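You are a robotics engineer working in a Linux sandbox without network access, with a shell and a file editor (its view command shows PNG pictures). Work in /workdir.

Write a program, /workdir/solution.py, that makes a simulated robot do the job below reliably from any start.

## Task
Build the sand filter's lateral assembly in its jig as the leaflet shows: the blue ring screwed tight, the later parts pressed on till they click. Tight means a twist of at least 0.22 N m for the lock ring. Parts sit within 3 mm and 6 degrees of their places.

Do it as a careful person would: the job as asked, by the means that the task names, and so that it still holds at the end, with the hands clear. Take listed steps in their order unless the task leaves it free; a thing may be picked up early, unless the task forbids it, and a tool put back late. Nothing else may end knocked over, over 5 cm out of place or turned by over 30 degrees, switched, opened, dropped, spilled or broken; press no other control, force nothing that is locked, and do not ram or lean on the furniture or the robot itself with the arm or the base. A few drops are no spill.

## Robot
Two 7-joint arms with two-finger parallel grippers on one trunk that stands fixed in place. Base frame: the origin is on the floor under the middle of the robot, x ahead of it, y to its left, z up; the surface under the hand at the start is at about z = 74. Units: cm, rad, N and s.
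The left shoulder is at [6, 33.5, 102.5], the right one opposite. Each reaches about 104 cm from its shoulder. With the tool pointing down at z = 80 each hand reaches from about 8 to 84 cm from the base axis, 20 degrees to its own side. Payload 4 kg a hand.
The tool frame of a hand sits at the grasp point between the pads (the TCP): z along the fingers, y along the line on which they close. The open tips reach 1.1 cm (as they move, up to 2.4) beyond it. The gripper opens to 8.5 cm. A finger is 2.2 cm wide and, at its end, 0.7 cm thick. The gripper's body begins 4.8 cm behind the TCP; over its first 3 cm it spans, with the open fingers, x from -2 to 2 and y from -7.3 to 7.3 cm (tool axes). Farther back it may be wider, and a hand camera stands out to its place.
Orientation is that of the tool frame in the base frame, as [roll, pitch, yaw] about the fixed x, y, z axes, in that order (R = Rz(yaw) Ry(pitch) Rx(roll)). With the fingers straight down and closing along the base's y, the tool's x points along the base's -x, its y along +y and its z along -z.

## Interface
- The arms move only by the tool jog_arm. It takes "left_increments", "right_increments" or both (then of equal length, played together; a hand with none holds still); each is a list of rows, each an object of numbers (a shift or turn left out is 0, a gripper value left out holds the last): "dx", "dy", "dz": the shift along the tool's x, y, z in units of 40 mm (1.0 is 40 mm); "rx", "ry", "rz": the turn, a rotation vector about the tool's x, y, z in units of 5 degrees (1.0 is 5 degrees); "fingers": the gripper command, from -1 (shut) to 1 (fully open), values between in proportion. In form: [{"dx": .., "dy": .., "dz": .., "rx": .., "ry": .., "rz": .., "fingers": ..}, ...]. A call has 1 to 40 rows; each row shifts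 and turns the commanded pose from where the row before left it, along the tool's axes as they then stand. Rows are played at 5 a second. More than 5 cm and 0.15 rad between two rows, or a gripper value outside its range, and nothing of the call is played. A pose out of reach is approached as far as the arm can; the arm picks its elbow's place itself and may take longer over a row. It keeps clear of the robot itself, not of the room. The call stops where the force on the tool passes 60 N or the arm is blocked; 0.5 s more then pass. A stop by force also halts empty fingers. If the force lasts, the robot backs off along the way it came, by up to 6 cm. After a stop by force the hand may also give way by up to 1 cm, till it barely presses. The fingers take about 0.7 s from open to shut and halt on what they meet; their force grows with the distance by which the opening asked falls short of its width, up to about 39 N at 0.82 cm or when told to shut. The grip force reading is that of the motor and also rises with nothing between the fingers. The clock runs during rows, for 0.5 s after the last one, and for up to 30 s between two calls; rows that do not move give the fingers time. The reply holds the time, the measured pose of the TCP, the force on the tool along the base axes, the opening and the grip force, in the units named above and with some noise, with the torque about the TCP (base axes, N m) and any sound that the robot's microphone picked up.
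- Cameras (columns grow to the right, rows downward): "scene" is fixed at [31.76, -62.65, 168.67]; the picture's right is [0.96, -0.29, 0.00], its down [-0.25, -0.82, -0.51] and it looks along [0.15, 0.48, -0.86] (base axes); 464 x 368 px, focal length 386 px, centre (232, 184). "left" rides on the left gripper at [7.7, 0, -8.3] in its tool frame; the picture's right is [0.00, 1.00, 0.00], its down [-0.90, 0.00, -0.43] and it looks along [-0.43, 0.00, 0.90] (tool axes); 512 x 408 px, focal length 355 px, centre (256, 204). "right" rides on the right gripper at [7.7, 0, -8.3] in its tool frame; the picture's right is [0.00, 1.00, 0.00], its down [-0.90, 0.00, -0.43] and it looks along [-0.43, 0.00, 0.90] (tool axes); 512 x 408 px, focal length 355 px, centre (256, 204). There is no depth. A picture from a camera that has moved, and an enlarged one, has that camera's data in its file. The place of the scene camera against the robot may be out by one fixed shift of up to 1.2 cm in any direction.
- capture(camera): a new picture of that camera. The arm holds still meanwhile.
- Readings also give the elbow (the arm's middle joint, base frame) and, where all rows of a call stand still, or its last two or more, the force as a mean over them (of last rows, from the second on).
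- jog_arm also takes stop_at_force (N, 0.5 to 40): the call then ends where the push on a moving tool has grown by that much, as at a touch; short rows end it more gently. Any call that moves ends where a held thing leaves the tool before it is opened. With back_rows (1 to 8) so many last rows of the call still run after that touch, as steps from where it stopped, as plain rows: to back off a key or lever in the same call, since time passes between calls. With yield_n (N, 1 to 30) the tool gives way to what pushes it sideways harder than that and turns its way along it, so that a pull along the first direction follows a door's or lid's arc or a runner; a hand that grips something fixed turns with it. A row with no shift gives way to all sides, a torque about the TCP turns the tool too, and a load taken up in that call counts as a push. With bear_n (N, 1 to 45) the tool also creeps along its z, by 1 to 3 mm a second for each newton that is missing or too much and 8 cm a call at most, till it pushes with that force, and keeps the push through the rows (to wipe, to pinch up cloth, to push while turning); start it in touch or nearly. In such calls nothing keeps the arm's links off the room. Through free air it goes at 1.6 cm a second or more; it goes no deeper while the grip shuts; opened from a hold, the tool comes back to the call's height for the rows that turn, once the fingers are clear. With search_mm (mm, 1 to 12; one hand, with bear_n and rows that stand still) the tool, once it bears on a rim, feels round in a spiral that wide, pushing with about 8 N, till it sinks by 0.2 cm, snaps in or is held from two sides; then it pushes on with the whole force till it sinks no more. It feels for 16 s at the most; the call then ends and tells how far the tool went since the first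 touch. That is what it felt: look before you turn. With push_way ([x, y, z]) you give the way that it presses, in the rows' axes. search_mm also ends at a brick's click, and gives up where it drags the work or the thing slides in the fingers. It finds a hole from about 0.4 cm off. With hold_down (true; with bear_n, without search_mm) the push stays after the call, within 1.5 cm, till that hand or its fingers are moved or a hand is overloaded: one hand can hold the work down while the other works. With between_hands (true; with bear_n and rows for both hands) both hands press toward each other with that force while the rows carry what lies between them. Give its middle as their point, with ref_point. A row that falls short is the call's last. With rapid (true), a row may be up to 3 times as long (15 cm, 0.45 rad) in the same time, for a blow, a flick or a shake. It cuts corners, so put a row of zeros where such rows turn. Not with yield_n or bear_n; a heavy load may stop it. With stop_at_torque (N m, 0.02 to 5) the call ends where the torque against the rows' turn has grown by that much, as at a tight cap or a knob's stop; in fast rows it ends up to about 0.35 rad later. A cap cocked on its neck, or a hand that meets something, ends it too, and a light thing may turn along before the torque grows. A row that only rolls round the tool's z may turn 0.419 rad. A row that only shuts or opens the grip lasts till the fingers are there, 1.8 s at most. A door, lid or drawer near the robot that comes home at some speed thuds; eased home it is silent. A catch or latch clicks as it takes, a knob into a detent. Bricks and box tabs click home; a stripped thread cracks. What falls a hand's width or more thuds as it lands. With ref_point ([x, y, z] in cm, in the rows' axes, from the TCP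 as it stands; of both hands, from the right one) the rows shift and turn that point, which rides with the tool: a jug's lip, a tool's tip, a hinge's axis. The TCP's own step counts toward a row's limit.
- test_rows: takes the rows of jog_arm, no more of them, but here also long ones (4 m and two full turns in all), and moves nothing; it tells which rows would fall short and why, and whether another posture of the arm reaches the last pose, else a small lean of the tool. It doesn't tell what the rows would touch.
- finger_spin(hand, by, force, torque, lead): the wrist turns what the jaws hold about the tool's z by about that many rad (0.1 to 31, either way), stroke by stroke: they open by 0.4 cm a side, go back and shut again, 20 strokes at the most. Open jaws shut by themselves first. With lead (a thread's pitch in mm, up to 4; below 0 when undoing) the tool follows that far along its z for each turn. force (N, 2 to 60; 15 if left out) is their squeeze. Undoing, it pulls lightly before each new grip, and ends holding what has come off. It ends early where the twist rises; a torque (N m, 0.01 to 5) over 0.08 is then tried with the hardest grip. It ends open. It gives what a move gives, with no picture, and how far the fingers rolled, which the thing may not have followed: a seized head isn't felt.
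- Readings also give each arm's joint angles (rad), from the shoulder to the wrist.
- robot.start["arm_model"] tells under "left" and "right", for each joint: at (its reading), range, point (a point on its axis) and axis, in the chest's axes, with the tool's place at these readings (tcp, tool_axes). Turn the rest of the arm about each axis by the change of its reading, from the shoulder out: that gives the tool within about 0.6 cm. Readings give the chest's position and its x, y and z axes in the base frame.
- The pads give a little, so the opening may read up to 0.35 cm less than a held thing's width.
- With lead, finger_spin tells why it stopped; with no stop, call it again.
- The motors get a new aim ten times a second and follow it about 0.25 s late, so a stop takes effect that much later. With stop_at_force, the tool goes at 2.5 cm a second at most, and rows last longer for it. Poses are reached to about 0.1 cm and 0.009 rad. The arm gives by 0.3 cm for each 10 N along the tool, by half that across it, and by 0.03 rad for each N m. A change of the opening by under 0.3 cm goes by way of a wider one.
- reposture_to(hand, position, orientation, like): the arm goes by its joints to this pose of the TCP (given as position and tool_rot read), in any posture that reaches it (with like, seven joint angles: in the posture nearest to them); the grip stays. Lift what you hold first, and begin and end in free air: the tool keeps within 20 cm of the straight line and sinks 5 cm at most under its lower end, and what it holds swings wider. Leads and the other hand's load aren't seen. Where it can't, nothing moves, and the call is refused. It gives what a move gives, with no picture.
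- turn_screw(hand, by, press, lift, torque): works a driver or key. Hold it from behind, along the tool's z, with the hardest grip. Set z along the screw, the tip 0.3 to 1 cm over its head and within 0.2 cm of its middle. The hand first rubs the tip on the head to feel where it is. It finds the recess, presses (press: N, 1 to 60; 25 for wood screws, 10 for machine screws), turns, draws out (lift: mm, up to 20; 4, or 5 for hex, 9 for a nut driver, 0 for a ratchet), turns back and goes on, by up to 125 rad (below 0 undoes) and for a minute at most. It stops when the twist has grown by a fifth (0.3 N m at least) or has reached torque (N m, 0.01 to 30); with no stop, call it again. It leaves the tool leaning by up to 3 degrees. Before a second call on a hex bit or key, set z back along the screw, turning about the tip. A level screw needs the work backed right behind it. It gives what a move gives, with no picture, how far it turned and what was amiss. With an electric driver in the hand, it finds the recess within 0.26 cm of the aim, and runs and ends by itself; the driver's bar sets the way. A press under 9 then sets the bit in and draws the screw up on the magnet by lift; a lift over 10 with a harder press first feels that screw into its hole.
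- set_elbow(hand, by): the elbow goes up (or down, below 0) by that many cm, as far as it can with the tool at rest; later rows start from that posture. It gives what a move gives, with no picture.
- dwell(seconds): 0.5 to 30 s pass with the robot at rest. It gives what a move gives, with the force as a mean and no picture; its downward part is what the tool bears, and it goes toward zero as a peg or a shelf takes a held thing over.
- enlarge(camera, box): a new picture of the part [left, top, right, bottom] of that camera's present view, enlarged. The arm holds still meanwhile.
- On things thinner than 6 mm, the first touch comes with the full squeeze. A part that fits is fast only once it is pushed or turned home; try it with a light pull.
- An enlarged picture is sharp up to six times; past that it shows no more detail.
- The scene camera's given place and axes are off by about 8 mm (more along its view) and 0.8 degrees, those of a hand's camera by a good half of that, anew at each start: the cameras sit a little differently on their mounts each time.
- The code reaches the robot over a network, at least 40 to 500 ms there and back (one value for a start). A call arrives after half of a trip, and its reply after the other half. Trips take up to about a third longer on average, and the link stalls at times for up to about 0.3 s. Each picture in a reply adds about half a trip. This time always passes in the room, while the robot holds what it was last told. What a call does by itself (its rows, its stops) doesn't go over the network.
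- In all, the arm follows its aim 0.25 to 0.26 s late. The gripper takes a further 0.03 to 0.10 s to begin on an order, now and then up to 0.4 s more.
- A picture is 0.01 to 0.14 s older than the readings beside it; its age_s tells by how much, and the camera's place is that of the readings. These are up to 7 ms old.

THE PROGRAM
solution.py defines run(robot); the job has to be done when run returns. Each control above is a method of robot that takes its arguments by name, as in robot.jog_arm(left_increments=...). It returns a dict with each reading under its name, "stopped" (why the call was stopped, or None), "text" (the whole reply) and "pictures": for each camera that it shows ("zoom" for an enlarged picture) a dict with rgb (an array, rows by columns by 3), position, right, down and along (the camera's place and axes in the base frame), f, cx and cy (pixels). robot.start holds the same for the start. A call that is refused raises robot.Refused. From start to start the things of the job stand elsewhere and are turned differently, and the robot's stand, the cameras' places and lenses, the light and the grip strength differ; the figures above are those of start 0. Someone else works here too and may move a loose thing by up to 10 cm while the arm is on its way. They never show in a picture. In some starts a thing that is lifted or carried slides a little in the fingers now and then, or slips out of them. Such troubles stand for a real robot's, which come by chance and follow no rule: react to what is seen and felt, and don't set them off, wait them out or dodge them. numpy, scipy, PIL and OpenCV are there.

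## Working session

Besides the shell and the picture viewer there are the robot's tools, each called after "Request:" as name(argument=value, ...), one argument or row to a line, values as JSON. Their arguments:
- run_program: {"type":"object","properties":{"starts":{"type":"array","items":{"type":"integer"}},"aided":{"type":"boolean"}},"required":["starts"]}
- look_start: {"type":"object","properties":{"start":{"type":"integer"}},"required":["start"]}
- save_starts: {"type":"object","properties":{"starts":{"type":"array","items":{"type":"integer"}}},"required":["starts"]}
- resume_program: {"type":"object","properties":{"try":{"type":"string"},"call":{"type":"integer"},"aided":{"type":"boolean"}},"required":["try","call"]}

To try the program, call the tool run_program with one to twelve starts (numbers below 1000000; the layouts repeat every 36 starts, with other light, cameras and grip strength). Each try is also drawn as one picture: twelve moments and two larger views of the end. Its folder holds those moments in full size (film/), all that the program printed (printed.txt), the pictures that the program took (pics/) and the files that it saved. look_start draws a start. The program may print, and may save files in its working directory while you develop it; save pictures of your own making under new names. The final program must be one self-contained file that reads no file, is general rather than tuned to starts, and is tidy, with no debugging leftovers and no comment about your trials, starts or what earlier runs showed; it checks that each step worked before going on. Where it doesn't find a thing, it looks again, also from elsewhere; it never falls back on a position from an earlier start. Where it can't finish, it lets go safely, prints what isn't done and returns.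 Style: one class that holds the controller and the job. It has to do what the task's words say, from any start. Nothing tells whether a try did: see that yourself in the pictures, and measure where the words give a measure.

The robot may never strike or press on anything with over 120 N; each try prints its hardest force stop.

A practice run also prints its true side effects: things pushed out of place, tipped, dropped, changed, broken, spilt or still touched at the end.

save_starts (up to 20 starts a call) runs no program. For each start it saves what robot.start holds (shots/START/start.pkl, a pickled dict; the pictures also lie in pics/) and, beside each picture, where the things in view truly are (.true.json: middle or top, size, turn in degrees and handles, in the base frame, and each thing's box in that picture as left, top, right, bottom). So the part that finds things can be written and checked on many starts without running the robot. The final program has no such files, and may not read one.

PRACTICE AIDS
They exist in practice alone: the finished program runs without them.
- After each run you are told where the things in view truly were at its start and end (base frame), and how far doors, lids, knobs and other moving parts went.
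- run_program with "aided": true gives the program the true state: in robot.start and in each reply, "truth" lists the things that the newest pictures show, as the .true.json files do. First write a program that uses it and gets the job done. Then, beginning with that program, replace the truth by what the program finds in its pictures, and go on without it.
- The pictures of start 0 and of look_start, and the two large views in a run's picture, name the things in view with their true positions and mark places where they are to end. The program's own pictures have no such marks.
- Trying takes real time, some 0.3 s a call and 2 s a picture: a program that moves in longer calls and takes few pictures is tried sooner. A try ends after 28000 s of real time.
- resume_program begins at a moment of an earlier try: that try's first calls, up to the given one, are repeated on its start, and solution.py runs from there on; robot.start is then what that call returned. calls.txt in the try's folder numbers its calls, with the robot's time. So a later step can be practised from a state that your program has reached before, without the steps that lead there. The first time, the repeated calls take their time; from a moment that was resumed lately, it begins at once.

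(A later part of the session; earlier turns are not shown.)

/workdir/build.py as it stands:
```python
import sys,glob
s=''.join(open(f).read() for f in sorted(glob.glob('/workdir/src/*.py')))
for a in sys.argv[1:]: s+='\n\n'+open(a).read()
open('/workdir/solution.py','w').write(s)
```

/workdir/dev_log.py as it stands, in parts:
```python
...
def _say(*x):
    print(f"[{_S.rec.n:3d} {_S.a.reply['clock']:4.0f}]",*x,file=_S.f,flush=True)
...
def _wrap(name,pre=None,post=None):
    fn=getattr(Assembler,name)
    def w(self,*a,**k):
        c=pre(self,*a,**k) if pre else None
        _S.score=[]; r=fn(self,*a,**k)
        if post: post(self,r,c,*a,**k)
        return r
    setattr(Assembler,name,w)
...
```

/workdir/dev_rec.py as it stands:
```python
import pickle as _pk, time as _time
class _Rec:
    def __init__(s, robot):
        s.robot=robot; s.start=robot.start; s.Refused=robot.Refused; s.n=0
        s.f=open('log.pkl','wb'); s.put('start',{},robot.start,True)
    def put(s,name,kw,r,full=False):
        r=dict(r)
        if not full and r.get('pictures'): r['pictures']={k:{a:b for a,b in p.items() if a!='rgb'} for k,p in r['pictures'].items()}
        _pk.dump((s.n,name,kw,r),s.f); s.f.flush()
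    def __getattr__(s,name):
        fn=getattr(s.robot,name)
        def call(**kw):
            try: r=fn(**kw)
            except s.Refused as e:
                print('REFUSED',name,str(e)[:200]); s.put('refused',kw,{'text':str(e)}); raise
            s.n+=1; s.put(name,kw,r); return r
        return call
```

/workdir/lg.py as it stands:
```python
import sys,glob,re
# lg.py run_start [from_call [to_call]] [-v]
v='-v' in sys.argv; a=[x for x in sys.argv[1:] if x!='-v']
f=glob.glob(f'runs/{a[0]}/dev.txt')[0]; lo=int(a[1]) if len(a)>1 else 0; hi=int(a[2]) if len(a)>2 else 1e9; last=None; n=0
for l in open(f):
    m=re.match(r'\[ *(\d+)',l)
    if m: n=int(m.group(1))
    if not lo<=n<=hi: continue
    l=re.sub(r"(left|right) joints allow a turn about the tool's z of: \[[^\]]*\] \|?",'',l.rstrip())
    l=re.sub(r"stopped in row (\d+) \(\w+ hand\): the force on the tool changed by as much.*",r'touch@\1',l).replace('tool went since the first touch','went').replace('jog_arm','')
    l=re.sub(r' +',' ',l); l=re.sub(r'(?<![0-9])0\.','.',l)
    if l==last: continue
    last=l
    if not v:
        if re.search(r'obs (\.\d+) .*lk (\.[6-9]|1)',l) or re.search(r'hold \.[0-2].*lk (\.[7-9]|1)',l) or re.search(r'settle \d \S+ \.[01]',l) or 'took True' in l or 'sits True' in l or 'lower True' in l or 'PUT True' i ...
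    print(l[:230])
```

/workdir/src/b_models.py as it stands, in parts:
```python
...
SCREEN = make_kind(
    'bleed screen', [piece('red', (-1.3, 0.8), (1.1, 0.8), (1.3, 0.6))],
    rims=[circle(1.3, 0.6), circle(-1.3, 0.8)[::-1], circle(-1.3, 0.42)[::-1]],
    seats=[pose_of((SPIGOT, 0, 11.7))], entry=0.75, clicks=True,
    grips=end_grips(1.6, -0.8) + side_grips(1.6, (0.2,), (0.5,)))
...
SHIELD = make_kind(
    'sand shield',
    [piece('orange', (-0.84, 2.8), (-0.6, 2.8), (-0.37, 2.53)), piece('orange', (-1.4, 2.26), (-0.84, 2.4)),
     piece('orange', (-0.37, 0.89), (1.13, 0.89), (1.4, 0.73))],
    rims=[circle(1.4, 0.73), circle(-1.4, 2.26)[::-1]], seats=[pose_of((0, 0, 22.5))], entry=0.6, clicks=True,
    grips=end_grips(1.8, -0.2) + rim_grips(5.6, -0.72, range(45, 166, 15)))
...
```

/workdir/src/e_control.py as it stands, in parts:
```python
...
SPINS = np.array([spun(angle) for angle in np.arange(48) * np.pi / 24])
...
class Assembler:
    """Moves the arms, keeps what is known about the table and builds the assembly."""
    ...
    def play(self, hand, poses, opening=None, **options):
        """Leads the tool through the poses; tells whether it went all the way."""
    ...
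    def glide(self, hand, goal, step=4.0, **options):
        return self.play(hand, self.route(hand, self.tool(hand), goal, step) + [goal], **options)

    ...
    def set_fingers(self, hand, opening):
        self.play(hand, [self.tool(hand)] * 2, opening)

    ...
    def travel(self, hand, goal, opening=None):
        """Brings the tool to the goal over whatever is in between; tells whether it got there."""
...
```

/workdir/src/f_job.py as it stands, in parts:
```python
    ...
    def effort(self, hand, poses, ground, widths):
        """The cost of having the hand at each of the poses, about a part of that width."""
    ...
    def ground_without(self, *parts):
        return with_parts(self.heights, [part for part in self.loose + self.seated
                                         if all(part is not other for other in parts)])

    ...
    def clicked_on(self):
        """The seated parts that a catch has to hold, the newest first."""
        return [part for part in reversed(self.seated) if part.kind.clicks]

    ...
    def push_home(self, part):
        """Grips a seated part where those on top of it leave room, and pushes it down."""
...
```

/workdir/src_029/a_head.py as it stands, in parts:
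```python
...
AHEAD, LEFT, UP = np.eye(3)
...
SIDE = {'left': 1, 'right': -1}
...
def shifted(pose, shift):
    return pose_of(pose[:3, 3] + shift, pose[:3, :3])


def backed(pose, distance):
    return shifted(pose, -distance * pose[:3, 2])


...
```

```bash
cd /workdir; cat > dev_pop.py <<'E'
_wrap('push_home',lambda s,p:_say('PUSH_HOME',p.kind.name),lambda s,r,c,p:_say('   catches',s.catches))
_sec=Assembler.secure
def _secure(self):
    part=self.seated[-1]
    if part.kind in (SCREEN,SHIELD) and _sec(self):
        h=[h for h in SIDE if h not in self.parked][0]
        kind=part.kind
        poses=self.hub_seen_by[h]@part.seat@SPINS@kind.grips[kind.drawbacks.argmin()]
        g=poses[self.effort(h,poses,self.ground_without(*self.clicked_on()),kind.widths[0]).argmin()]
        self.travel(h,backed(g,5),3.2); self.glide(h,g,0.4,stop_at_force=4); self.set_fingers(h,0); n=self.catches
        for dz,dx in [(0.1,0.3),(0.2,-0.5),(0.3,0.7),(0.5,-0.7)]:
            if self.catches==n: self.play(h,[shifted(g,(0,dx,dz))]*2); _say('PROVOKE',kind.name,dz,dx,self.catches)
        self.glide(h,shifted(g,UP*0.35),0.2); self.set_fingers(h,3.2); self.glide(h,backed(g,5),0.5)
    r=_sec(self)
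    if part.kind is SHIELD:
        _say('SECURE',r)
        for p in self.clicked_on()[2:]: self.push_home(p)
        r=_sec(self)
    return r
Assembler.secure=_secure
E
python3 build.py dev_rec.py dev_log.py dev_pop.py
```

```text
(no output)
```

Request:
run_program(
  starts=[75,112,116,109],
  aided=true,
)

```text
start 75: the program ran to its end; ended at 1143 s after 530 calls; force stops 0; side effects: none; picture: runs/033_start75/film.png
truly, at the start (base frame, cm): slotted lateral middle [34.1, 34.6, 76.1], turned 94.0 degrees; slotted lateral middle [41.5, 31.1, 76.2], turned 91.0 degrees; slotted lateral middle [40.7, 56.0, 75.2], turned 179.0 degrees; slotted lateral middle [48.4, 35.7, 76.1], turned 94.0 degrees; slotted lateral middle [36.8, -3.2, 75.2], turned 147.0 degrees; slotted lateral middle [42.7, -34.2, 75.2], turned -86.0 degrees; slotted lateral middle [30.9, -14.5, 75.2], turned -84.0 degrees; slotted lateral middle [57.7, -15.6, 75.2], turned -71.0 degrees; hub cover middle [64.1, 38.1, 74.9], turned -108.0 degrees; lock ring middle [64.4, 53.1, 74.8], turned -147.0 degrees; standpipe middle [58.4, -34.3, 83.5], turned 101.0 degrees; air bleed tube middle [63.7, -8.7, 82.0], turned -92.0 degrees; bleed screen middle [34.9, -26.2, 75.3], turned -110.0 degrees; diffuser cup middle [50.2, -30.6, 76.5], turned 162.0 degrees; sand shield middle [52.1, 52.4, 75.4], turned -67.0 degrees; stirrer middle [54.5, 68.5, 79.2], turned -90.0 degrees
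truly, at the end (base frame, cm): slotted lateral middle [58.5, 13.2, 77.1], turned 22.0 degrees; slotted lateral middle [40.6, 13.3, 77.1], turned 156.0 degrees; slotted lateral middle [45.8, 18.4, 77.1], turned 112.0 degrees; slotted lateral middle [53.2, 18.4, 77.1], turned 68.0 degrees; slotted lateral middle [40.5, 5.7, 77.1], turned -157.0 degrees; slotted lateral middle [45.8, 0.6, 77.1], turned -113.0 degrees; slotted lateral middle [53.2, 0.6, 77.1], turned -68.0 degrees; slotted lateral middle [58.5, 5.7, 77.1], turned -24.0 degrees; hub cover middle [49.5, 9.5, 79.7], turned -90.0 degrees; lock ring middle [49.5, 9.5, 81.4], turned 163.0 degrees; standpipe middle [49.5, 9.5, 87.7], turned 151.0 degrees; air bleed tube middle [45.8, 9.5, 83.4], turned -90.0 degrees; bleed screen middle [45.8, 9.5, 90.2], turned -86.0 degrees; diffuser cup middle [49.5, 9.5, 97.7], turned -178.0 degrees; sand shield middle [49.5, 9.5, 101.0], turned -126.0 degrees; sample tube middle [45.5, 65.0, 77.8], turned -90.0 degrees
The assembly is complete.
clock 1143.3 calls 530

start 112: the program ran to its end; ended at 1111 s after 495 calls; force stops 0; side effects: none; picture: runs/033_start112/film.png
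truly, at the start (base frame, cm): slotted lateral middle [28.4, 32.0, 76.1], turned 55.0 degrees; slotted lateral middle [35.1, 26.9, 76.1], turned 96.0 degrees; slotted lateral middle [36.4, 18.5, 75.2], turned -4.0 degrees; slotted lateral middle [44.8, 25.2, 76.1], turned -79.0 degrees; slotted lateral middle [28.9, -15.0, 75.6], turned 92.0 degrees; slotted lateral middle [61.0, -14.4, 75.2], turned 13.0 degrees; slotted lateral middle [66.0, -31.6, 75.2], turned -74.0 degrees; slotted lateral middle [46.7, -24.2, 76.1], turned -85.0 degrees; hub cover middle [59.0, 26.3, 74.9], turned -48.0 degrees; lock ring middle [53.3, 40.7, 74.8], turned -34.0 degrees; standpipe middle [55.2, 2.2, 84.7], turned -32.0 degrees; air bleed tube middle [55.7, -23.8, 82.0], turned -85.0 degrees; bleed screen middle [46.1, -35.8, 75.3], turned -96.0 degrees; diffuser cup middle [35.9, -38.9, 76.5], turned -165.0 degrees; sand shield middle [42.5, 45.7, 75.4], turned 125.0 degrees; lateral board middle [37.5, 27.1, 74.6], turned -84.0 degrees
truly, at the end (base frame, cm): slotted lateral middle [53.5, 3.2, 77.1], turned 22.0 degrees; slotted lateral middle [40.9, 8.5, 77.1], turned 112.0 degrees; slotted lateral middle [53.4, -4.3, 77.1], turned -24.0 degrees; slotted lateral middle [40.8, -9.4, 77.1], turned -112.0 degrees; slotted lateral middle [35.5, -4.1, 77.1], turned -158.0 degrees; slotted lateral middle [35.5, 3.2, 77.1], turned 158.0 degrees; slotted lateral middle [48.2, -9.4, 77.1], turned -68.0 degrees; slotted lateral middle [48.3, 8.4, 77.1], turned 67.0 degrees; hub cover middle [44.5, -0.4, 79.7], turned -90.0 degrees; lock ring middle [44.5, -0.5, 81.4], turned -100.0 degrees; standpipe middle [44.5, -0.5, 87.7], turned -46.0 degrees; air bleed tube middle [40.8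, -0.5, 83.4], turned -54.0 degrees; bleed screen middle [40.8, -0.5, 90.2], turned -42.0 degrees; diffuser cup middle [44.5, -0.5, 97.7], turned -113.0 degrees; sand shield middle [44.5, -0.5, 101.0], turned 67.0 degrees; sample tube middle [40.5, 55.0, 77.8], turned -90.0 degrees
The assembly is complete.
clock 1111.2 calls 495

start 116: the program ran to its end; ended at 1874 s after 718 calls; force stops 0; side effects: none; picture: runs/033_start116/film.png
truly, at the start (base frame, cm): slotted lateral middle [31.9, 26.0, 75.8], turned 71.0 degrees; slotted lateral middle [63.0, 56.3, 75.2], turned 14.0 degrees; slotted lateral middle [44.4, 34.8, 76.1], turned 90.0 degrees; slotted lateral middle [49.0, 33.6, 76.1], turned -88.0 degrees; slotted lateral middle [44.4, -12.0, 76.1], turned -89.0 degrees; slotted lateral middle [31.9, -22.9, 75.2], turned 94.0 degrees; slotted lateral middle [49.2, -16.8, 76.1], turned -90.0 degrees; slotted lateral middle [54.0, -16.9, 76.1], turned -90.0 degrees; hub cover middle [61.0, 36.1, 74.9], turned 19.0 degrees; lock ring middle [36.1, 53.0, 74.8], turned 64.0 degrees; standpipe middle [61.6, -6.9, 78.0], turned 172.0 degrees; air bleed tube middle [71.4, -11.8, 82.0], turned -111.0 degrees; bleed screen middle [61.8, -8.9, 75.3], turned 126.0 degrees; diffuser cup middle [56.5, -29.3, 76.5], turned 0.0 degrees; sand shield middle [46.2, 52.3, 75.4], turned 21.0 degrees; stirrer middle [54.5, 68.5, 79.2], turned -90.0 degrees
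truly, at the end (base frame, cm): slotted lateral middle [45.8, 18.5, 77.1], turned 113.0 degrees; slotted lateral middle [58.5, 13.2, 77.1], turned 22.0 degrees; slotted lateral middle [58.4, 5.8, 77.1], turned -24.0 degrees; slotted lateral middle [53.2, 0.6, 77.1], turned -67.0 degrees; slotted lateral middle [45.7, 0.6, 77.1], turned -113.0 degrees; slotted lateral middle [40.6, 13.3, 77.1], turned 158.0 degrees; slotted lateral middle [40.5, 5.9, 77.1], turned -157.0 degrees; slotted lateral middle [53.3, 18.4, 77.1], turned 67.0 degrees; hub cover middle [49.4, 9.6, 79.7], turned -90.0 degrees; lock ring middle [49.5, 9.5, 81.4], turned -11.0 degrees; standpipe middle [49.5, 9.5, 87.7], turned -137.0 degrees; air bleed tube middle [45.8, 9.5, 83.4], turned -93.0 degrees; bleed screen middle [45.8, 9.5, 90.2], turned 146.0 degrees; diffuser cup middle [49.5, 9.5, 97.7], turned 44.0 degrees; sand shield middle [49.5, 9.5, 101.0], turned -32.0 degrees; sample tube middle [45.5, 65.0, 77.8], turned -90.0 degrees
The assembly is complete.
clock 1873.3 calls 718

start 109: the program ran to its end; ended at 1037 s after 477 calls; force stops 0; side effects: none; picture: runs/033_start109/film.png
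truly, at the start (base frame, cm): slotted lateral middle [36.6, 4.0, 75.2], turned -77.0 degrees; slotted lateral middle [41.1, 28.8, 76.1], turned -3.0 degrees; slotted lateral middle [40.1, 19.3, 75.2], turned -155.0 degrees; slotted lateral middle [64.8, 46.1, 75.2], turned -80.0 degrees; slotted lateral middle [46.4, -33.8, 75.2], turned -139.0 degrees; slotted lateral middle [42.3, -13.2, 75.8], turned 31.0 degrees; slotted lateral middle [71.8, -7.9, 75.2], turned -29.0 degrees; slotted lateral middle [55.7, -21.0, 76.1], turned -90.0 degrees; hub cover middle [68.9, 28.8, 74.9], turned -51.0 degrees; lock ring middle [51.1, 43.9, 74.8], turned 137.0 degrees; standpipe middle [66.6, -32.6, 83.5], turned 92.0 degrees; air bleed tube middle [68.7, -18.2, 82.0], turned -93.0 degrees; bleed screen middle [73.2, -32.8, 75.3], turned -75.0 degrees; diffuser cup middle [58.8, -35.1, 76.5], turned -13.0 degrees; sand shield middle [41.2, 45.4, 75.4], turned -53.0 degrees; lateral board middle [48.5, 30.0, 74.6], turned -90.0 degrees
truly, at the end (base frame, cm): slotted lateral middle [50.7, -4.4, 77.1], turned -113.0 degrees; slotted lateral middle [58.3, 13.4, 77.1], turned 67.0 degrees; slotted lateral middle [45.5, 8.3, 77.1], turned 158.0 degrees; slotted lateral middle [50.9, 13.4, 77.1], turned 113.0 degrees; slotted lateral middle [45.4, 0.8, 77.1], turned -157.0 degrees; slotted lateral middle [63.4, 0.7, 77.1], turned -23.0 degrees; slotted lateral middle [63.5, 8.2, 77.1], turned 23.0 degrees; slotted lateral middle [58.2, -4.5, 77.1], turned -67.0 degrees; hub cover middle [54.5, 4.6, 79.7], turned -91.0 degrees; lock ring middle [54.5, 4.5, 81.4], turned 78.0 degrees; standpipe middle [54.5, 4.5, 87.7], turned 124.0 degrees; air bleed tube middle [50.8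, 4.6, 83.4], turned -66.0 degrees; bleed screen middle [50.8, 4.6, 90.2], turned -39.0 degrees; diffuser cup middle [54.5, 4.5, 97.7], turned 30.0 degrees; sand shield middle [54.5, 4.5, 101.0], turned -111.0 degrees; teal stopper middle [42.5, 61.0, 75.1], turned -90.0 degrees
The assembly is complete.
clock 1037.0 calls 477
```

```bash
cd /workdir; for s in 75 112 116 109; do echo == $s; python3 lg.py 033_start$s -v | grep "PROVOKE\|PUSH_HOME\|catches\|heard\|SECURE\|TAKE sand\|SHORT\|PRESS" | cut -c1-110; done
```

```text
== 75
[375 800] ~ heard: snap | touch@18
[397 843] ~ heard: snap | touch@11
[404 858] PROVOKE bleed screen .1 .3 2
[405 858] PROVOKE bleed screen .2 -.5 2
[406 859] PROVOKE bleed screen .3 .7 2
[407 860] PROVOKE bleed screen .5 -.7 2
[427 888] ~ heard: snap | touch@22
[444 920] ~ heard: snap | touch@16
[447 928] TAKE sand shield left (52.22,52.30,75.39) cost .9 tilt 0/0 -> (.00,.00,22.50)
[471 971] ~ heard: snap | touch@9
[476 983] PROVOKE sand shield .1 .3 5
[477 985] PROVOKE sand shield .2 -.5 5
[478 985] ~ heard: pop
[478 987] PROVOKE sand shield .3 .7 4
[481 992] PUSH_HOME sand shield
[489 1011] catches 4
[489 1011] PUSH_HOME diffuser cup
[494 1021] ~ heard: snap | touch@4
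[496 1028] catches 5
[496 1028] SECURE True
[496 1028] PUSH_HOME standpipe
[506 1062] catches 5
[506 1062] PUSH_HOME bleed screen
[515 1094] catches 5
[515 1094] PUSH_HOME air bleed tube
[526 1121] catches 5
== 112
[349 784] ~ heard: snap | touch@19
[367 813] ~ heard: snap | touch@11
[374 828] PROVOKE bleed screen .1 .3 2
[375 829] PROVOKE bleed screen .2 -.5 2
[376 830] PROVOKE bleed screen .3 .7 2
[377 831] PROVOKE bleed screen .5 -.7 2
[394 868] ~ heard: snap | touch@22
[413 909] ~ heard: snap | touch@16
[416 916] TAKE sand shield left (42.55,45.76,75.42) cost 1.1 tilt 0/0 -> (.00,.00,22.50)
[439 959] ~ heard: snap | touch@9
[444 971] PROVOKE sand shield .1 .3 5
[445 971] ~ heard: pop
[445 972] PROVOKE sand shield .2 -.5 4
[448 977] PUSH_HOME sand shield
[458 1008] catches 4
[458 1008] PUSH_HOME diffuser cup
[464 1020] ~ heard: snap
[467 1027] catches 5
[467 1027] SECURE True
[467 1027] PUSH_HOME standpipe
[476 1054] catches 5
[476 1054] PUSH_HOME bleed screen
[486 1081] catches 5
[486 1081] PUSH_HOME air bleed tube
[493 1099] catches 5
== 116
[322 791] TRAVEL SHORT (59.27,28.49,83.60) (49.53,9.61,86.94) [-.333, .89, -.782, 1.463, .681, 1.068, -1.295]
[421 1088] ~ heard: snap | touch@19
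[561 1418] ~ heard: snap | touch@10
[568 1435] PROVOKE bleed screen .1 .3 2
[569 1436] PROVOKE bleed screen .2 -.5 2
[570 1438] PROVOKE bleed screen .3 .7 2
[571 1439] PROVOKE bleed screen .5 -.7 2
[594 1479] ~ search the right went: [-.18, .12, -1.17] | heard: snap | stopped in row 2 (right hand): it sank 
[613 1536] ~ search the right went: [-.02, -.18, -2.52] | heard: snap, pop | stopped in row 2 (right hand): it
[616 1555] PUSH_HOME diffuser cup
[624 1588] catches 3
[624 1588] PUSH_HOME standpipe
[629 1612] ~ heard: snap
[632 1622] catches 4
[632 1622] TAKE sand shield left (46.27,52.37,75.43) cost .9 tilt 1/0 -> (.00,.00,22.50)
[660 1675] ~ heard: snap | touch@9
[665 1692] PROVOKE sand shield .1 .3 5
[666 1693] PROVOKE sand shield .2 -.5 5
[667 1693] ~ heard: pop
[667 1694] PROVOKE sand shield .3 .7 4
[670 1701] PUSH_HOME sand shield
[679 1723] catches 4
[679 1723] PUSH_HOME diffuser cup
[686 1738] ~ heard: snap | touch@2
[688 1746] catches 5
[688 1746] SECURE True
[688 1746] PUSH_HOME standpipe
[696 1780] catches 5
[696 1780] PUSH_HOME bleed screen
[704 1815] catches 5
[704 1815] PUSH_HOME air bleed tube
[716 1861] catches 5
== 109
[306 676] ~ heard: snap | touch@19
[337 728] ~ heard: snap | touch@11
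[344 744] PROVOKE bleed screen .1 .3 2
[345 745] PROVOKE bleed screen .2 -.5 2
[346 746] PROVOKE bleed screen .3 .7 2
[347 747] PROVOKE bleed screen .5 -.7 2
[366 775] ~ heard: snap | touch@22
[387 808] ~ heard: snap | touch@16
[390 816] TAKE sand shield left (41.24,45.51,75.48) cost 1.2 tilt 10/10 -> (.00,.00,22.50)
[405 849] TAKE sand shield left (41.20,45.47,75.45) cost .8 tilt 0/0 -> (.00,.00,22.50)
[428 882] ~ heard: snap | touch@9
[433 894] PROVOKE sand shield .1 .3 5
[434 896] PROVOKE sand shield .2 -.5 5
[435 896] ~ heard: pop
[435 896] PROVOKE sand shield .3 .7 4
[438 902] PUSH_HOME sand shield
[442 911] ~ heard: snap | touch@4
[444 918] catches 5
[444 918] SECURE True
[444 918] PUSH_HOME standpipe
[454 951] catches 5
[454 951] PUSH_HOME bleed screen
[465 986] catches 5
[465 986] PUSH_HOME air bleed tube
[475 1025] catches 5
```

```bash
cd /workdir; python3 lg.py 033_start116 310 616 | cut -c1-150 | head -120
```

```text
[312 767] TAKE hub cover left (61.06,36.20,74.90) cost .5 tilt 0/0 -> (.00,.00,1.20)
[322 788] ~ stopped in row 8 (left hand): the held thing left the tool; the commanded pose is now the measured one
[322 791] TRAVEL SHORT (59.27,28.49,83.60) (49.53,9.61,86.94) [-.333, .89, -.782, 1.463, .681, 1.068, -1.295]
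[322 791] FIND_AGAIN hub cover (59.27,28.49,81.81)
[332 815] UNTANGLE [-1.965, .173, -1.222, 1.681, .244, 1.012, -.202]
[336 824] inspect bleed screen False was .64 (37.55,72.58,75.30) (.03,-.46,.89) lk .35 .34 .33
[342 835] inspect bleed screen False was .63 (38.40,69.98,76.75) (-.14,-.99,-.03) lk .00 .00 .00
[348 847] inspect bleed screen False was .62 (39.97,65.84,80.05) (.27,-.96,.04) lk .00 .00 .00
[348 847] stock shie(46,52,75.4) cup(57,-29,76.5) stan(62,-7,78.0) tube(71,-12,82.1) ring(36,53,74.7) cove(61,36,74.9)
[348 847] PUT False
[348 847] TAKE hub cover left (60.96,36.25,74.89) cost .5 tilt 1/0 -> (.00,.00,1.20)
[370 890] TAKE lock ring left (36.18,53.20,74.68) cost .7 tilt 9/10 -> (.00,.00,3.80)
[392 935] ~ finger_spin fingers rolled: 7.994 | strokes: 4
[393 969] ~ finger_spin fingers rolled: 7.994 | strokes: 4
[394 1004] ~ finger_spin fingers rolled: 2.653 | strokes: 3 | stopped: the twist at the wrist rose to the torque asked for
[401 1047] inspect lock ring True was .95 (49.48,9.60,81.34) (.00,.00,1.00) lk 1.00 err(-.02,.10,-.06)
[401 1047] TIGHTEN True
[401 1047] TAKE air bleed tube right (71.41,-11.74,82.08) cost .9 tilt 10/10 -> (3.70,.00,4.90)
[414 1080] hold .44 (-.54,-.02,6.16) (.14,-.00,-.99) lk .87 err(-.05,.04,.16)
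[424 1097] SURVEY
[449 1165] inspect bleed screen False was .62 (37.53,72.59,75.46) (.34,.47,.82) lk .37 .36 .36
[455 1177] inspect bleed screen False was .24 (53.49,77.53,74.54) (.01,-1.00,-.10) lk .00 .00 .00
[461 1189] inspect bleed screen False was .49 (38.43,70.77,77.13) (-.00,-.00,1.00) lk -.00 -.01 -.01
[467 1201] inspect bleed screen False was .40 (53.22,76.22,76.38) (.02,-.99,-.13) lk .03 .03 .03
[473 1213] inspect bleed screen False was .26 (53.37,76.25,77.58) (.05,-.97,.25) lk .02 .02 .01
[479 1225] inspect bleed screen False was .42 (38.82,67.44,81.39) (-.03,-.04,1.00) lk .00 .00 .00
[485 1237] inspect bleed screen False was .26 (54.35,73.59,79.89) (-.12,.15,.98) lk .45 .42 .41
[485 1237] stock shie(46,52,75.4) cup(57,-29,76.5) stan(62,-7,78.0)
[489 1250] UNTANGLE [-.955, -.11, -1.244, 1.258, -.192, 1.524, .202]
[493 1259] inspect bleed screen False was .55 (45.63,9.76,88.88) (.01,-.01,1.00) lk .00 .00 .00
[493 1259] TAKE standpipe right (61.67,-6.83,78.02) cost 3.1 tilt 63/20 -> (-17.64,38.53,4.98)
[505 1297] hold .9 (2.19,-.04,10.03) (-.30,.01,-.95) lk .79 err(.16,-.05,.04)
[510 1306] lower False (.12,.00,-.06)
[513 1310] SURVEY
[538 1375] inspect bleed screen True was .73 (61.83,-8.89,75.33) (-.01,-.00,1.00) lk .95 err(.03,.01,.03)
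[538 1375] stock shie(46,52,75.4) cup(57,-29,76.5) stan(67,-29,83.6) scre(62,-9,75.3)
[538 1375] TAKE bleed screen right (61.83,-8.89,75.33) cost .8 tilt 10/10 -> (3.70,.00,11.70)
[568 1435] PROVOKE bleed screen .1 .3 2
[569 1436] PROVOKE bleed screen .2 -.5 2
[570 1438] PROVOKE bleed screen .3 .7 2
[571 1439] PROVOKE bleed screen .5 -.7 2
[574 1446] TAKE standpipe right (67.11,-28.70,83.62) cost .4 tilt 0/0 -> (.00,.00,9.20)
[594 1479] ~ search the right went: [-.18, .12, -1.17] | heard: snap | stopped in row 2 (right hand): it sank and bears again, or is held from two sid
[597 1489] TAKE diffuser cup right (56.52,-29.20,76.49) cost .5 tilt 0/0 -> (.00,.00,19.20)
[612 1518] ~ search the right went: [-.35, -.08, -.06]
[613 1536] ~ search the right went: [-.02, -.18, -2.52] | heard: snap, pop | stopped in row 2 (right hand): it sank and bears again, or is held from t
[616 1555] PUSH_HOME diffuser cup
```

```bash
cd /workdir; for s in 80 147 83 144 46 72 74 85 91; do echo == $s; python3 lg.py 029_start$s | grep "False\|SHORT\|FIND\|SURVEY\|left the tool\|thud\|PUT_AWAY\|PRESS" | cut -c1-110 | head -14; done
```

```text
== 80
[ 4 6] SURVEY
[ 86 240] inspect bleed screen False was .42 (37.47,72.60,75.35) (-.00,-.47,.88) lk .37 .36 .36
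[ 98 286] inspect bleed screen False was .46 (37.66,72.52,76.68) (-.71,.24,.66) lk .23 .22 .22
[104 299] inspect bleed screen False was .36 (53.97,73.95,79.04) (-.42,.89,-.19) lk .23 .23 .20
[110 311] inspect bleed screen False was .46 (38.06,69.97,80.69) (-.00,-.01,1.00) lk -.00 -.00 -.00
[116 323] inspect bleed screen False was .30 (54.28,73.51,80.06) (-.08,-.01,1.00) lk .45 .33 .30
[359 915] SURVEY
[384 979] inspect bleed screen False was .62 (37.49,72.56,75.35) (-.45,-.13,.88) lk .37 .37 .36
[390 991] inspect bleed screen False was .29 (53.23,77.42,75.69) (.03,-.98,-.19) lk .00 .00 .00
[396 1005] inspect bleed screen False was .57 (38.33,70.75,76.98) (-.01,-.02,1.00) lk -.01 -.01 -.01
[402 1018] inspect bleed screen False was .35 (37.78,72.45,76.79) (-.04,-.38,.92) lk .25 .24 .22
[408 1031] inspect bleed screen False was .28 (53.21,76.91,77.33) (.01,.01,1.00) lk .01 .01 .01
[414 1045] inspect bleed screen False was .46 (38.90,67.55,81.20) (-.02,-.02,1.00) lk .00 .00 .00
[420 1059] inspect bleed screen False was .24 (54.27,73.58,80.02) (-.08,.08,.99) lk .45 .45 .43
== 147
[ 4 20] SURVEY
[249 568] lower False (.07,-.03,.02)
[279 619] sits False (.09,-.28,.28) 1.5
[285 628] sits False (-.06,-.28,.32) .9
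[292 648] sits False (.17,-.01,-.33) .1
[319 699] FIND_AGAIN lock ring (64.50,53.07,74.80)
[331 720] took False w 8.5
== 83
[ 4 7] SURVEY
[295 669] inspect lock ring False was .80 (63.37,31.23,74.80) (.00,-.00,1.00) lk .00 .00 .00 err(-6.13,5.63,.0
[295 669] FIND_AGAIN lock ring (63.37,31.23,74.80)
[301 681] took False w 8.51
[348 872] took False w 8.51
[386 939] lower False (.05,-.01,.00)
== 144
[ 4 12] SURVEY
[ 87 255] FIND_AGAIN lateral (49.75,34.77,75.28)
[ 93 265] took False w 8.56
[231 529] ~ stopped in row 12 (left hand): the held thing left the tool; the commanded pose is now the measure
[231 532] TRAVEL SHORT (54.99,25.06,83.86) (58.56,-1.72,84.76) [-.07, .771, -.56, 1.578, .644, 1.038, .197]
[231 532] FIND_AGAIN lateral (55.03,25.38,81.82)
[237 542] PUT False
== 46
[ 4 5] SURVEY
== 72
[ 4 8] SURVEY
[ 66 192] inspect diffuser cup False was .46 (96.67,21.02,77.54) (-.28,-.94,.18) lk .03 .02 .02 err(40.37,65.2
== 74
[ 4 9] SURVEY
[ 41 114] cal right False
[175 460] sits False (.54,.38,-.14) 3.3
[236 606] lower False (-.06,.02,.06)
== 85
[ 4 7] SURVEY
== 91
[ 4 8] SURVEY
```

```bash
cd /workdir; cp -r src src_033; python3 build.py dev_rec.py dev_log.py
```

```text
(no output)
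```

Request:
run_program(
  starts=[20,21,22,23,24,25],
  aided=true,
)

```text
start 20: the program ran to its end; ended at 1076 s after 492 calls; force stops 0; side effects: none; picture: runs/034_start20/film.png
truly, at the start (base frame, cm): slotted lateral middle [47.4, 7.8, 75.2], turned 24.0 degrees; slotted lateral middle [50.7, 25.8, 76.1], turned 13.0 degrees; slotted lateral middle [52.3, 36.5, 75.2], turned -126.0 degrees; slotted lateral middle [61.2, 20.7, 76.1], turned 96.0 degrees; slotted lateral middle [67.2, -21.7, 75.2], turned 10.0 degrees; slotted lateral middle [44.0, -16.0, 75.9], turned 70.0 degrees; slotted lateral middle [54.5, -31.7, 76.1], turned -87.0 degrees; slotted lateral middle [76.9, -12.5, 75.2], turned -121.0 degrees; hub cover middle [72.8, 18.6, 74.9], turned 99.0 degrees; lock ring middle [73.2, 38.9, 74.8], turned -6.0 degrees; standpipe middle [48.8, -43.4, 83.5], turned 36.0 degrees; air bleed tube middle [68.9, -31.0, 82.0], turned -89.0 degrees; bleed screen middle [52.1, -49.7, 75.3], turned -128.0 degrees; diffuser cup middle [84.5, -37.6, 76.5], turned -26.0 degrees; sand shield middle [61.8, 34.2, 75.4], turned 9.0 degrees; lateral board middle [54.0, 20.0, 74.6], turned -84.0 degrees
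truly, at the end (base frame, cm): slotted lateral middle [68.5, -9.1, 77.1], turned -21.0 degrees; slotted lateral middle [63.2, 3.4, 77.1], turned 67.0 degrees; slotted lateral middle [50.6, -9.2, 77.1], turned -158.0 degrees; slotted lateral middle [50.6, -1.9, 77.2], turned 158.0 degrees; slotted lateral middle [68.4, -1.9, 77.1], turned 21.0 degrees; slotted lateral middle [55.9, 3.4, 77.1], turned 111.0 degrees; slotted lateral middle [63.2, -14.5, 77.1], turned -67.0 degrees; slotted lateral middle [55.9, -14.5, 77.1], turned -111.0 degrees; hub cover middle [59.6, -5.5, 79.7], turned -89.0 degrees; lock ring middle [59.5, -5.5, 81.4], turned -53.0 degrees; standpipe middle [59.5, -5.5, 87.7], turned 77.0 degrees; air bleed tube middle [55.8, -5.5, 83.4], turned -170.0 degrees; bleed screen middle [55.8, -5.5, 90.2], turned -82.0 degrees; diffuser cup middle [59.5, -5.5, 97.7], turned 8.0 degrees; sand shield middle [59.5, -5.5, 101.0], turned -52.0 degrees; red stopper middle [47.5, 57.5, 75.1], turned -90.0 degrees
The assembly is complete.
clock 1076.2 calls 492

start 21: the program ran to its end; ended at 1040 s after 444 calls; force stops 0; side effects: none; picture: runs/034_start21/film.png
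truly, at the start (base frame, cm): slotted lateral middle [36.3, 25.0, 76.1], turned 90.0 degrees; slotted lateral middle [41.0, 15.3, 75.2], turned 15.0 degrees; slotted lateral middle [45.9, 25.0, 76.1], turned 90.0 degrees; slotted lateral middle [50.7, 25.0, 76.1], turned 90.0 degrees; slotted lateral middle [72.4, -22.1, 75.2], turned -46.0 degrees; slotted lateral middle [34.0, -10.0, 75.2], turned 118.0 degrees; slotted lateral middle [40.9, -40.3, 75.2], turned 4.0 degrees; slotted lateral middle [52.7, -25.1, 76.1], turned -137.0 degrees; hub cover middle [63.2, 24.3, 74.9], turned -45.0 degrees; lock ring middle [38.7, 37.5, 74.8], turned -135.0 degrees; standpipe middle [60.0, -1.8, 84.7], turned 39.0 degrees; air bleed tube middle [62.9, -20.6, 82.0], turned -88.0 degrees; bleed screen middle [57.3, -37.0, 75.3], turned 127.0 degrees; diffuser cup middle [55.9, -44.4, 76.5], turned 61.0 degrees; sand shield middle [49.0, 41.2, 75.4], turned 171.0 degrees; lateral board middle [43.5, 25.0, 74.6], turned -90.0 degrees
truly, at the end (base frame, cm): slotted lateral middle [53.2, 8.4, 77.1], turned 66.0 degrees; slotted lateral middle [45.8, 8.4, 77.1], turned 112.0 degrees; slotted lateral middle [58.5, 3.2, 77.1], turned 22.0 degrees; slotted lateral middle [58.4, -4.2, 77.1], turned -24.0 degrees; slotted lateral middle [45.8, -9.4, 77.1], turned -113.0 degrees; slotted lateral middle [40.5, 3.1, 77.1], turned 159.0 degrees; slotted lateral middle [53.3, -9.4, 77.1], turned -66.0 degrees; slotted lateral middle [40.5, -4.2, 77.1], turned -159.0 degrees; hub cover middle [49.6, -0.4, 79.7], turned -89.0 degrees; lock ring middle [49.5, -0.5, 81.4], turned 172.0 degrees; standpipe middle [49.5, -0.5, 87.7], turned -99.0 degrees; air bleed tube middle [45.8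, -0.6, 83.4], turned -60.0 degrees; bleed screen middle [45.8, -0.6, 90.2], turned -160.0 degrees; diffuser cup middle [49.5, -0.5, 97.7], turned 112.0 degrees; sand shield middle [49.5, -0.5, 101.0], turned 124.0 degrees; sample tube middle [45.5, 55.0, 77.8], turned -90.0 degrees
The assembly is complete.
clock 1040.2 calls 444

start 22: the program ran to its end; ended at 959 s after 385 calls; force stops 0; side effects: none; picture: runs/034_start22/film.png
truly, at the start (base frame, cm): slotted lateral middle [43.2, 14.4, 76.1], turned 90.0 degrees; slotted lateral middle [46.6, 35.7, 75.2], turned 176.0 degrees; slotted lateral middle [56.2, 6.8, 75.2], turned 178.0 degrees; slotted lateral middle [37.4, 4.7, 75.2], turned 88.0 degrees; slotted lateral middle [45.8, -43.8, 76.0], turned -78.0 degrees; slotted lateral middle [36.3, -37.4, 75.2], turned 94.0 degrees; slotted lateral middle [54.6, -28.4, 75.3], turned -6.0 degrees; slotted lateral middle [39.3, -19.6, 75.2], turned -73.0 degrees; hub cover middle [68.0, 18.3, 74.9], turned -89.0 degrees; lock ring middle [67.7, 36.3, 74.8], turned -110.0 degrees; standpipe middle [73.8, -30.2, 83.5], turned -18.0 degrees; air bleed tube middle [65.2, -31.0, 82.0], turned -89.0 degrees; bleed screen middle [52.1, -51.9, 75.3], turned 15.0 degrees; diffuser cup middle [66.4, -46.3, 76.5], turned 69.0 degrees; sand shield middle [39.9, 28.7, 75.4], turned -2.0 degrees; lateral board middle [50.3, 14.5, 74.6], turned -90.0 degrees
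truly, at the end (base frame, cm): slotted lateral middle [50.7, -1.5, 77.1], turned 113.0 degrees; slotted lateral middle [45.5, -6.9, 77.1], turned 159.0 degrees; slotted lateral middle [58.2, -19.5, 77.1], turned -69.0 degrees; slotted lateral middle [58.2, -1.5, 77.1], turned 68.0 degrees; slotted lateral middle [63.5, -14.2, 77.1], turned -23.0 degrees; slotted lateral middle [45.6, -14.1, 77.1], turned -159.0 degrees; slotted lateral middle [63.5, -6.8, 77.1], turned 21.0 degrees; slotted lateral middle [50.8, -19.3, 77.1], turned -114.0 degrees; hub cover middle [54.4, -10.5, 79.7], turned -90.0 degrees; lock ring middle [54.5, -10.5, 81.4], turned -164.0 degrees; standpipe middle [54.5, -10.5, 87.7], turned 6.0 degrees; air bleed tube middle [50.8, -10.5, 83.4], turned -64.0 degrees; bleed screen middle [50.8, -10.5, 90.2], turned 61.0 degrees; diffuser cup middle [54.5, -10.5, 97.7], turned 105.0 degrees; sand shield middle [54.5, -10.5, 101.0], turned -33.0 degrees; red stopper middle [42.5, 52.5, 75.1], turned -90.0 degrees
The assembly is complete.
clock 958.4 calls 385

start 23: the program ran to its end; ended at 902 s after 415 calls; force stops 0; side effects: none; picture: runs/034_start23/film.png
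truly, at the start (base frame, cm): slotted lateral middle [32.2, 21.7, 75.2], turned -91.0 degrees; slotted lateral middle [41.1, 15.0, 76.1], turned 90.0 degrees; slotted lateral middle [61.0, 39.2, 75.2], turned 175.0 degrees; slotted lateral middle [46.7, 28.8, 75.2], turned 84.0 degrees; slotted lateral middle [37.0, -35.8, 76.1], turned -85.0 degrees; slotted lateral middle [44.3, -56.6, 75.2], turned 45.0 degrees; slotted lateral middle [62.4, -44.5, 75.2], turned -84.0 degrees; slotted lateral middle [57.6, -34.9, 75.2], turned -72.0 degrees; hub cover middle [63.7, 12.0, 74.9], turned -118.0 degrees; lock ring middle [56.0, 30.0, 74.8], turned 33.0 degrees; standpipe middle [64.8, -19.9, 83.5], turned -13.0 degrees; air bleed tube middle [74.8, -31.2, 82.0], turned -118.0 degrees; bleed screen middle [36.3, -24.6, 75.3], turned -168.0 degrees; diffuser cup middle [32.8, -47.8, 76.5], turned 170.0 degrees; sand shield middle [35.2, 2.8, 75.4], turned 39.0 degrees; filter hub middle [49.5, -10.5, 78.5], turned -90.0 degrees
truly, at the end (base frame, cm): slotted lateral middle [58.4, -14.1, 77.1], turned -23.0 degrees; slotted lateral middle [53.2, -1.4, 77.1], turned 68.0 degrees; slotted lateral middle [40.6, -14.2, 77.1], turned -158.0 degrees; slotted lateral middle [40.6, -6.8, 77.1], turned 157.0 degrees; slotted lateral middle [58.4, -6.6, 77.1], turned 24.0 degrees; slotted lateral middle [45.8, -1.6, 77.1], turned 113.0 degrees; slotted lateral middle [53.2, -19.3, 77.1], turned -67.0 degrees; slotted lateral middle [45.9, -19.4, 77.1], turned -112.0 degrees; hub cover middle [49.5, -10.5, 79.7], turned -90.0 degrees; lock ring middle [49.5, -10.5, 81.4], turned -20.0 degrees; standpipe middle [49.5, -10.5, 87.7], turned 2.0 degrees; air bleed tube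 middle [45.8, -10.5, 83.4], turned -81.0 degrees; bleed screen middle [45.8, -10.5, 90.2], turned -150.0 degrees; diffuser cup middle [49.5, -10.5, 97.7], turned -135.0 degrees; sand shield middle [49.5, -10.5, 101.0], turned 19.0 degrees; twin comparator block middle [45.5, 55.5, 78.0], turned -86.0 degrees
The assembly is complete.
clock 901.5 calls 415

start 24: the program ran to its end; ended at 1028 s after 421 calls; force stops 0; side effects: none; picture: runs/034_start24/film.png
truly, at the start (base frame, cm): slotted lateral middle [37.6, 43.3, 75.2], turned 10.0 degrees; slotted lateral middle [42.0, 30.5, 76.1], turned -180.0 degrees; slotted lateral middle [65.2, 38.9, 75.2], turned -87.0 degrees; slotted lateral middle [49.6, 21.9, 75.2], turned -176.0 degrees; slotted lateral middle [36.7, -19.6, 76.1], turned 89.0 degrees; slotted lateral middle [43.8, -33.9, 75.2], turned -49.0 degrees; slotted lateral middle [54.8, -11.7, 75.3], turned -167.0 degrees; slotted lateral middle [69.5, 2.8, 75.2], turned 80.0 degrees; hub cover middle [64.5, 23.2, 74.9], turned 106.0 degrees; lock ring middle [47.3, 53.3, 74.8], turned -168.0 degrees; standpipe middle [66.7, -25.8, 85.3], turned 2.0 degrees; air bleed tube middle [64.9, -21.1, 82.0], turned -99.0 degrees; bleed screen middle [53.3, -31.0, 75.3], turned 62.0 degrees; diffuser cup middle [63.7, -38.0, 76.5], turned -143.0 degrees; sand shield middle [69.1, 51.7, 75.4], turned -27.0 degrees; filter hub middle [49.5, 4.5, 78.5], turned -90.0 degrees
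truly, at the end (base frame, cm): slotted lateral middle [58.5, 0.8, 77.1], turned -23.0 degrees; slotted lateral middle [40.6, 8.2, 77.1], turned 157.0 degrees; slotted lateral middle [40.6, 0.8, 77.1], turned -157.0 degrees; slotted lateral middle [53.3, 13.4, 77.1], turned 66.0 degrees; slotted lateral middle [45.8, 13.4, 77.1], turned 112.0 degrees; slotted lateral middle [53.3, -4.4, 77.1], turned -66.0 degrees; slotted lateral middle [45.9, -4.5, 77.2], turned -112.0 degrees; slotted lateral middle [58.4, 8.4, 77.1], turned 24.0 degrees; hub cover middle [49.6, 4.5, 79.7], turned -89.0 degrees; lock ring middle [49.5, 4.5, 81.4], turned 125.0 degrees; standpipe middle [49.5, 4.5, 87.7], turned 35.0 degrees; air bleed tube middle [45.8, 4.5, 83.4], turned -35.0 degrees; bleed screen middle [45.8, 4.5, 90.2], turned 112.0 degrees; diffuser cup middle [49.5, 4.5, 97.7], turned -96.0 degrees; sand shield middle [49.5, 4.5, 101.0], turned -75.0 degrees; sample tube middle [45.5, 60.0, 77.8], turned -90.0 degrees
The assembly is complete.
clock 1027.4 calls 421

start 25: the program ran to its end; ended at 987 s after 454 calls; force stops 0; side effects: none; picture: runs/034_start25/film.png
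truly, at the start (base frame, cm): slotted lateral middle [31.2, 11.4, 75.2], turned -133.0 degrees; slotted lateral middle [26.6, 26.5, 75.2], turned -86.0 degrees; slotted lateral middle [37.3, 43.5, 75.2], turned 19.0 degrees; slotted lateral middle [45.7, 25.0, 76.1], turned 90.0 degrees; slotted lateral middle [29.7, -41.7, 75.2], turned -143.0 degrees; slotted lateral middle [28.0, -12.1, 75.2], turned 77.0 degrees; slotted lateral middle [36.4, -32.9, 76.1], turned 13.0 degrees; slotted lateral middle [69.0, -39.4, 75.2], turned -176.0 degrees; hub cover middle [57.5, 23.5, 74.9], turned -50.0 degrees; lock ring middle [52.2, 40.6, 74.8], turned 105.0 degrees; standpipe middle [65.8, -24.4, 83.5], turned -165.0 degrees; air bleed tube middle [60.3, -16.1, 82.0], turned -89.0 degrees; bleed screen middle [54.6, -18.0, 75.3], turned -122.0 degrees; diffuser cup middle [44.1, -40.2, 76.5], turned -179.0 degrees; sand shield middle [73.9, 33.2, 75.4], turned -13.0 degrees; pipe stand middle [60.4, -19.6, 76.1], turned -89.0 degrees
truly, at the end (base frame, cm): slotted lateral middle [35.6, -4.1, 77.1], turned -159.0 degrees; slotted lateral middle [53.5, -4.2, 77.1], turned -23.0 degrees; slotted lateral middle [53.4, 3.2, 77.1], turned 22.0 degrees; slotted lateral middle [48.2, 8.4, 77.1], turned 67.0 degrees; slotted lateral middle [48.4, -9.4, 77.1], turned -67.0 degrees; slotted lateral middle [35.6, 3.3, 77.1], turned 157.0 degrees; slotted lateral middle [40.9, 8.5, 77.1], turned 111.0 degrees; slotted lateral middle [40.8, -9.5, 77.1], turned -114.0 degrees; hub cover middle [44.6, -0.5, 79.7], turned -90.0 degrees; lock ring middle [44.5, -0.5, 81.4], turned 45.0 degrees; standpipe middle [44.5, -0.5, 87.7], turned -134.0 degrees; air bleed tube middle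 [40.8, -0.5, 83.4], turned -63.0 degrees; bleed screen middle [40.8, -0.5, 90.2], turned -90.0 degrees; diffuser cup middle [44.5, -0.5, 97.7], turned -128.0 degrees; sand shield middle [44.5, -0.5, 101.0], turned -59.0 degrees; sample tube middle [40.5, 55.0, 77.8], turned -90.0 degrees
The assembly is complete.
clock 986.8 calls 454
```

```bash
cd /workdir; for s in 20 21 22 23 24 25; do echo == $s; python3 lg.py 034_start$s | grep "False\|SHORT\|FIND\|left the tool\|thud\|PUT_AWAY\|PRESS\|pop\|search\|REFUSED" | cut -c1-120 | head -20; done
```

```text
== 20
[188 415] ~ stopped in row 9 (left hand): the held thing left the tool; the commanded pose is now the measured one
[188 417] TRAVEL SHORT (57.69,10.32,84.11) (50.47,-1.84,84.53) [.316, .799, -.161, 1.351, .12, .995, .525]
[188 417] FIND_AGAIN lateral (57.69,10.28,82.26)
[194 428] PUT False
[268 566] lower False (.01,.02,.02)
[354 831] ~ stopped in row 7 (right hand): the held thing left the tool; the commanded pose is now the measured one
[354 834] FIND_AGAIN standpipe (48.72,-43.33,86.43)
[366 852] PUT False
[382 878] lower False (.10,-.04,-.01)
== 21
[228 530] ~ stopped in row 10 (right hand): the held thing left the tool; the commanded pose is now the measured one
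[228 532] TRAVEL SHORT (66.49,-17.94,109.10) (67.57,-38.73,95.89) [.25, .833, .028, .442, -.019, 1.831, -.15]
[228 532] FIND_AGAIN standpipe (66.76,-17.86,99.20)
[234 541] PUT False
== 22
[356 898] ~ search the right went: [.0, .02, -.08] | heard: snap | stopped in row 2 (right hand): it sank and bears agai
== 23
[270 562] FIND_AGAIN lock ring (56.02,30.11,74.79)
[276 572] took False w 8.54
== 24
[171 392] ~ search the left went: [.1, -.37, -.01]
[212 505] FIND_AGAIN lateral (69.54,2.82,75.35)
[218 516] took False w 8.47
== 25
[157 343] ~ stopped in row 7 (right hand): the held thing left the tool; the commanded pose is now the measured one
[157 345] FIND_AGAIN lateral (36.27,-32.81,79.13)
[163 355] PUT False
[413 869] ~ search the right went: [.03, -.07, -.09] | heard: snap, pop | stopped in row 2 (right hand): it sank and bea
```

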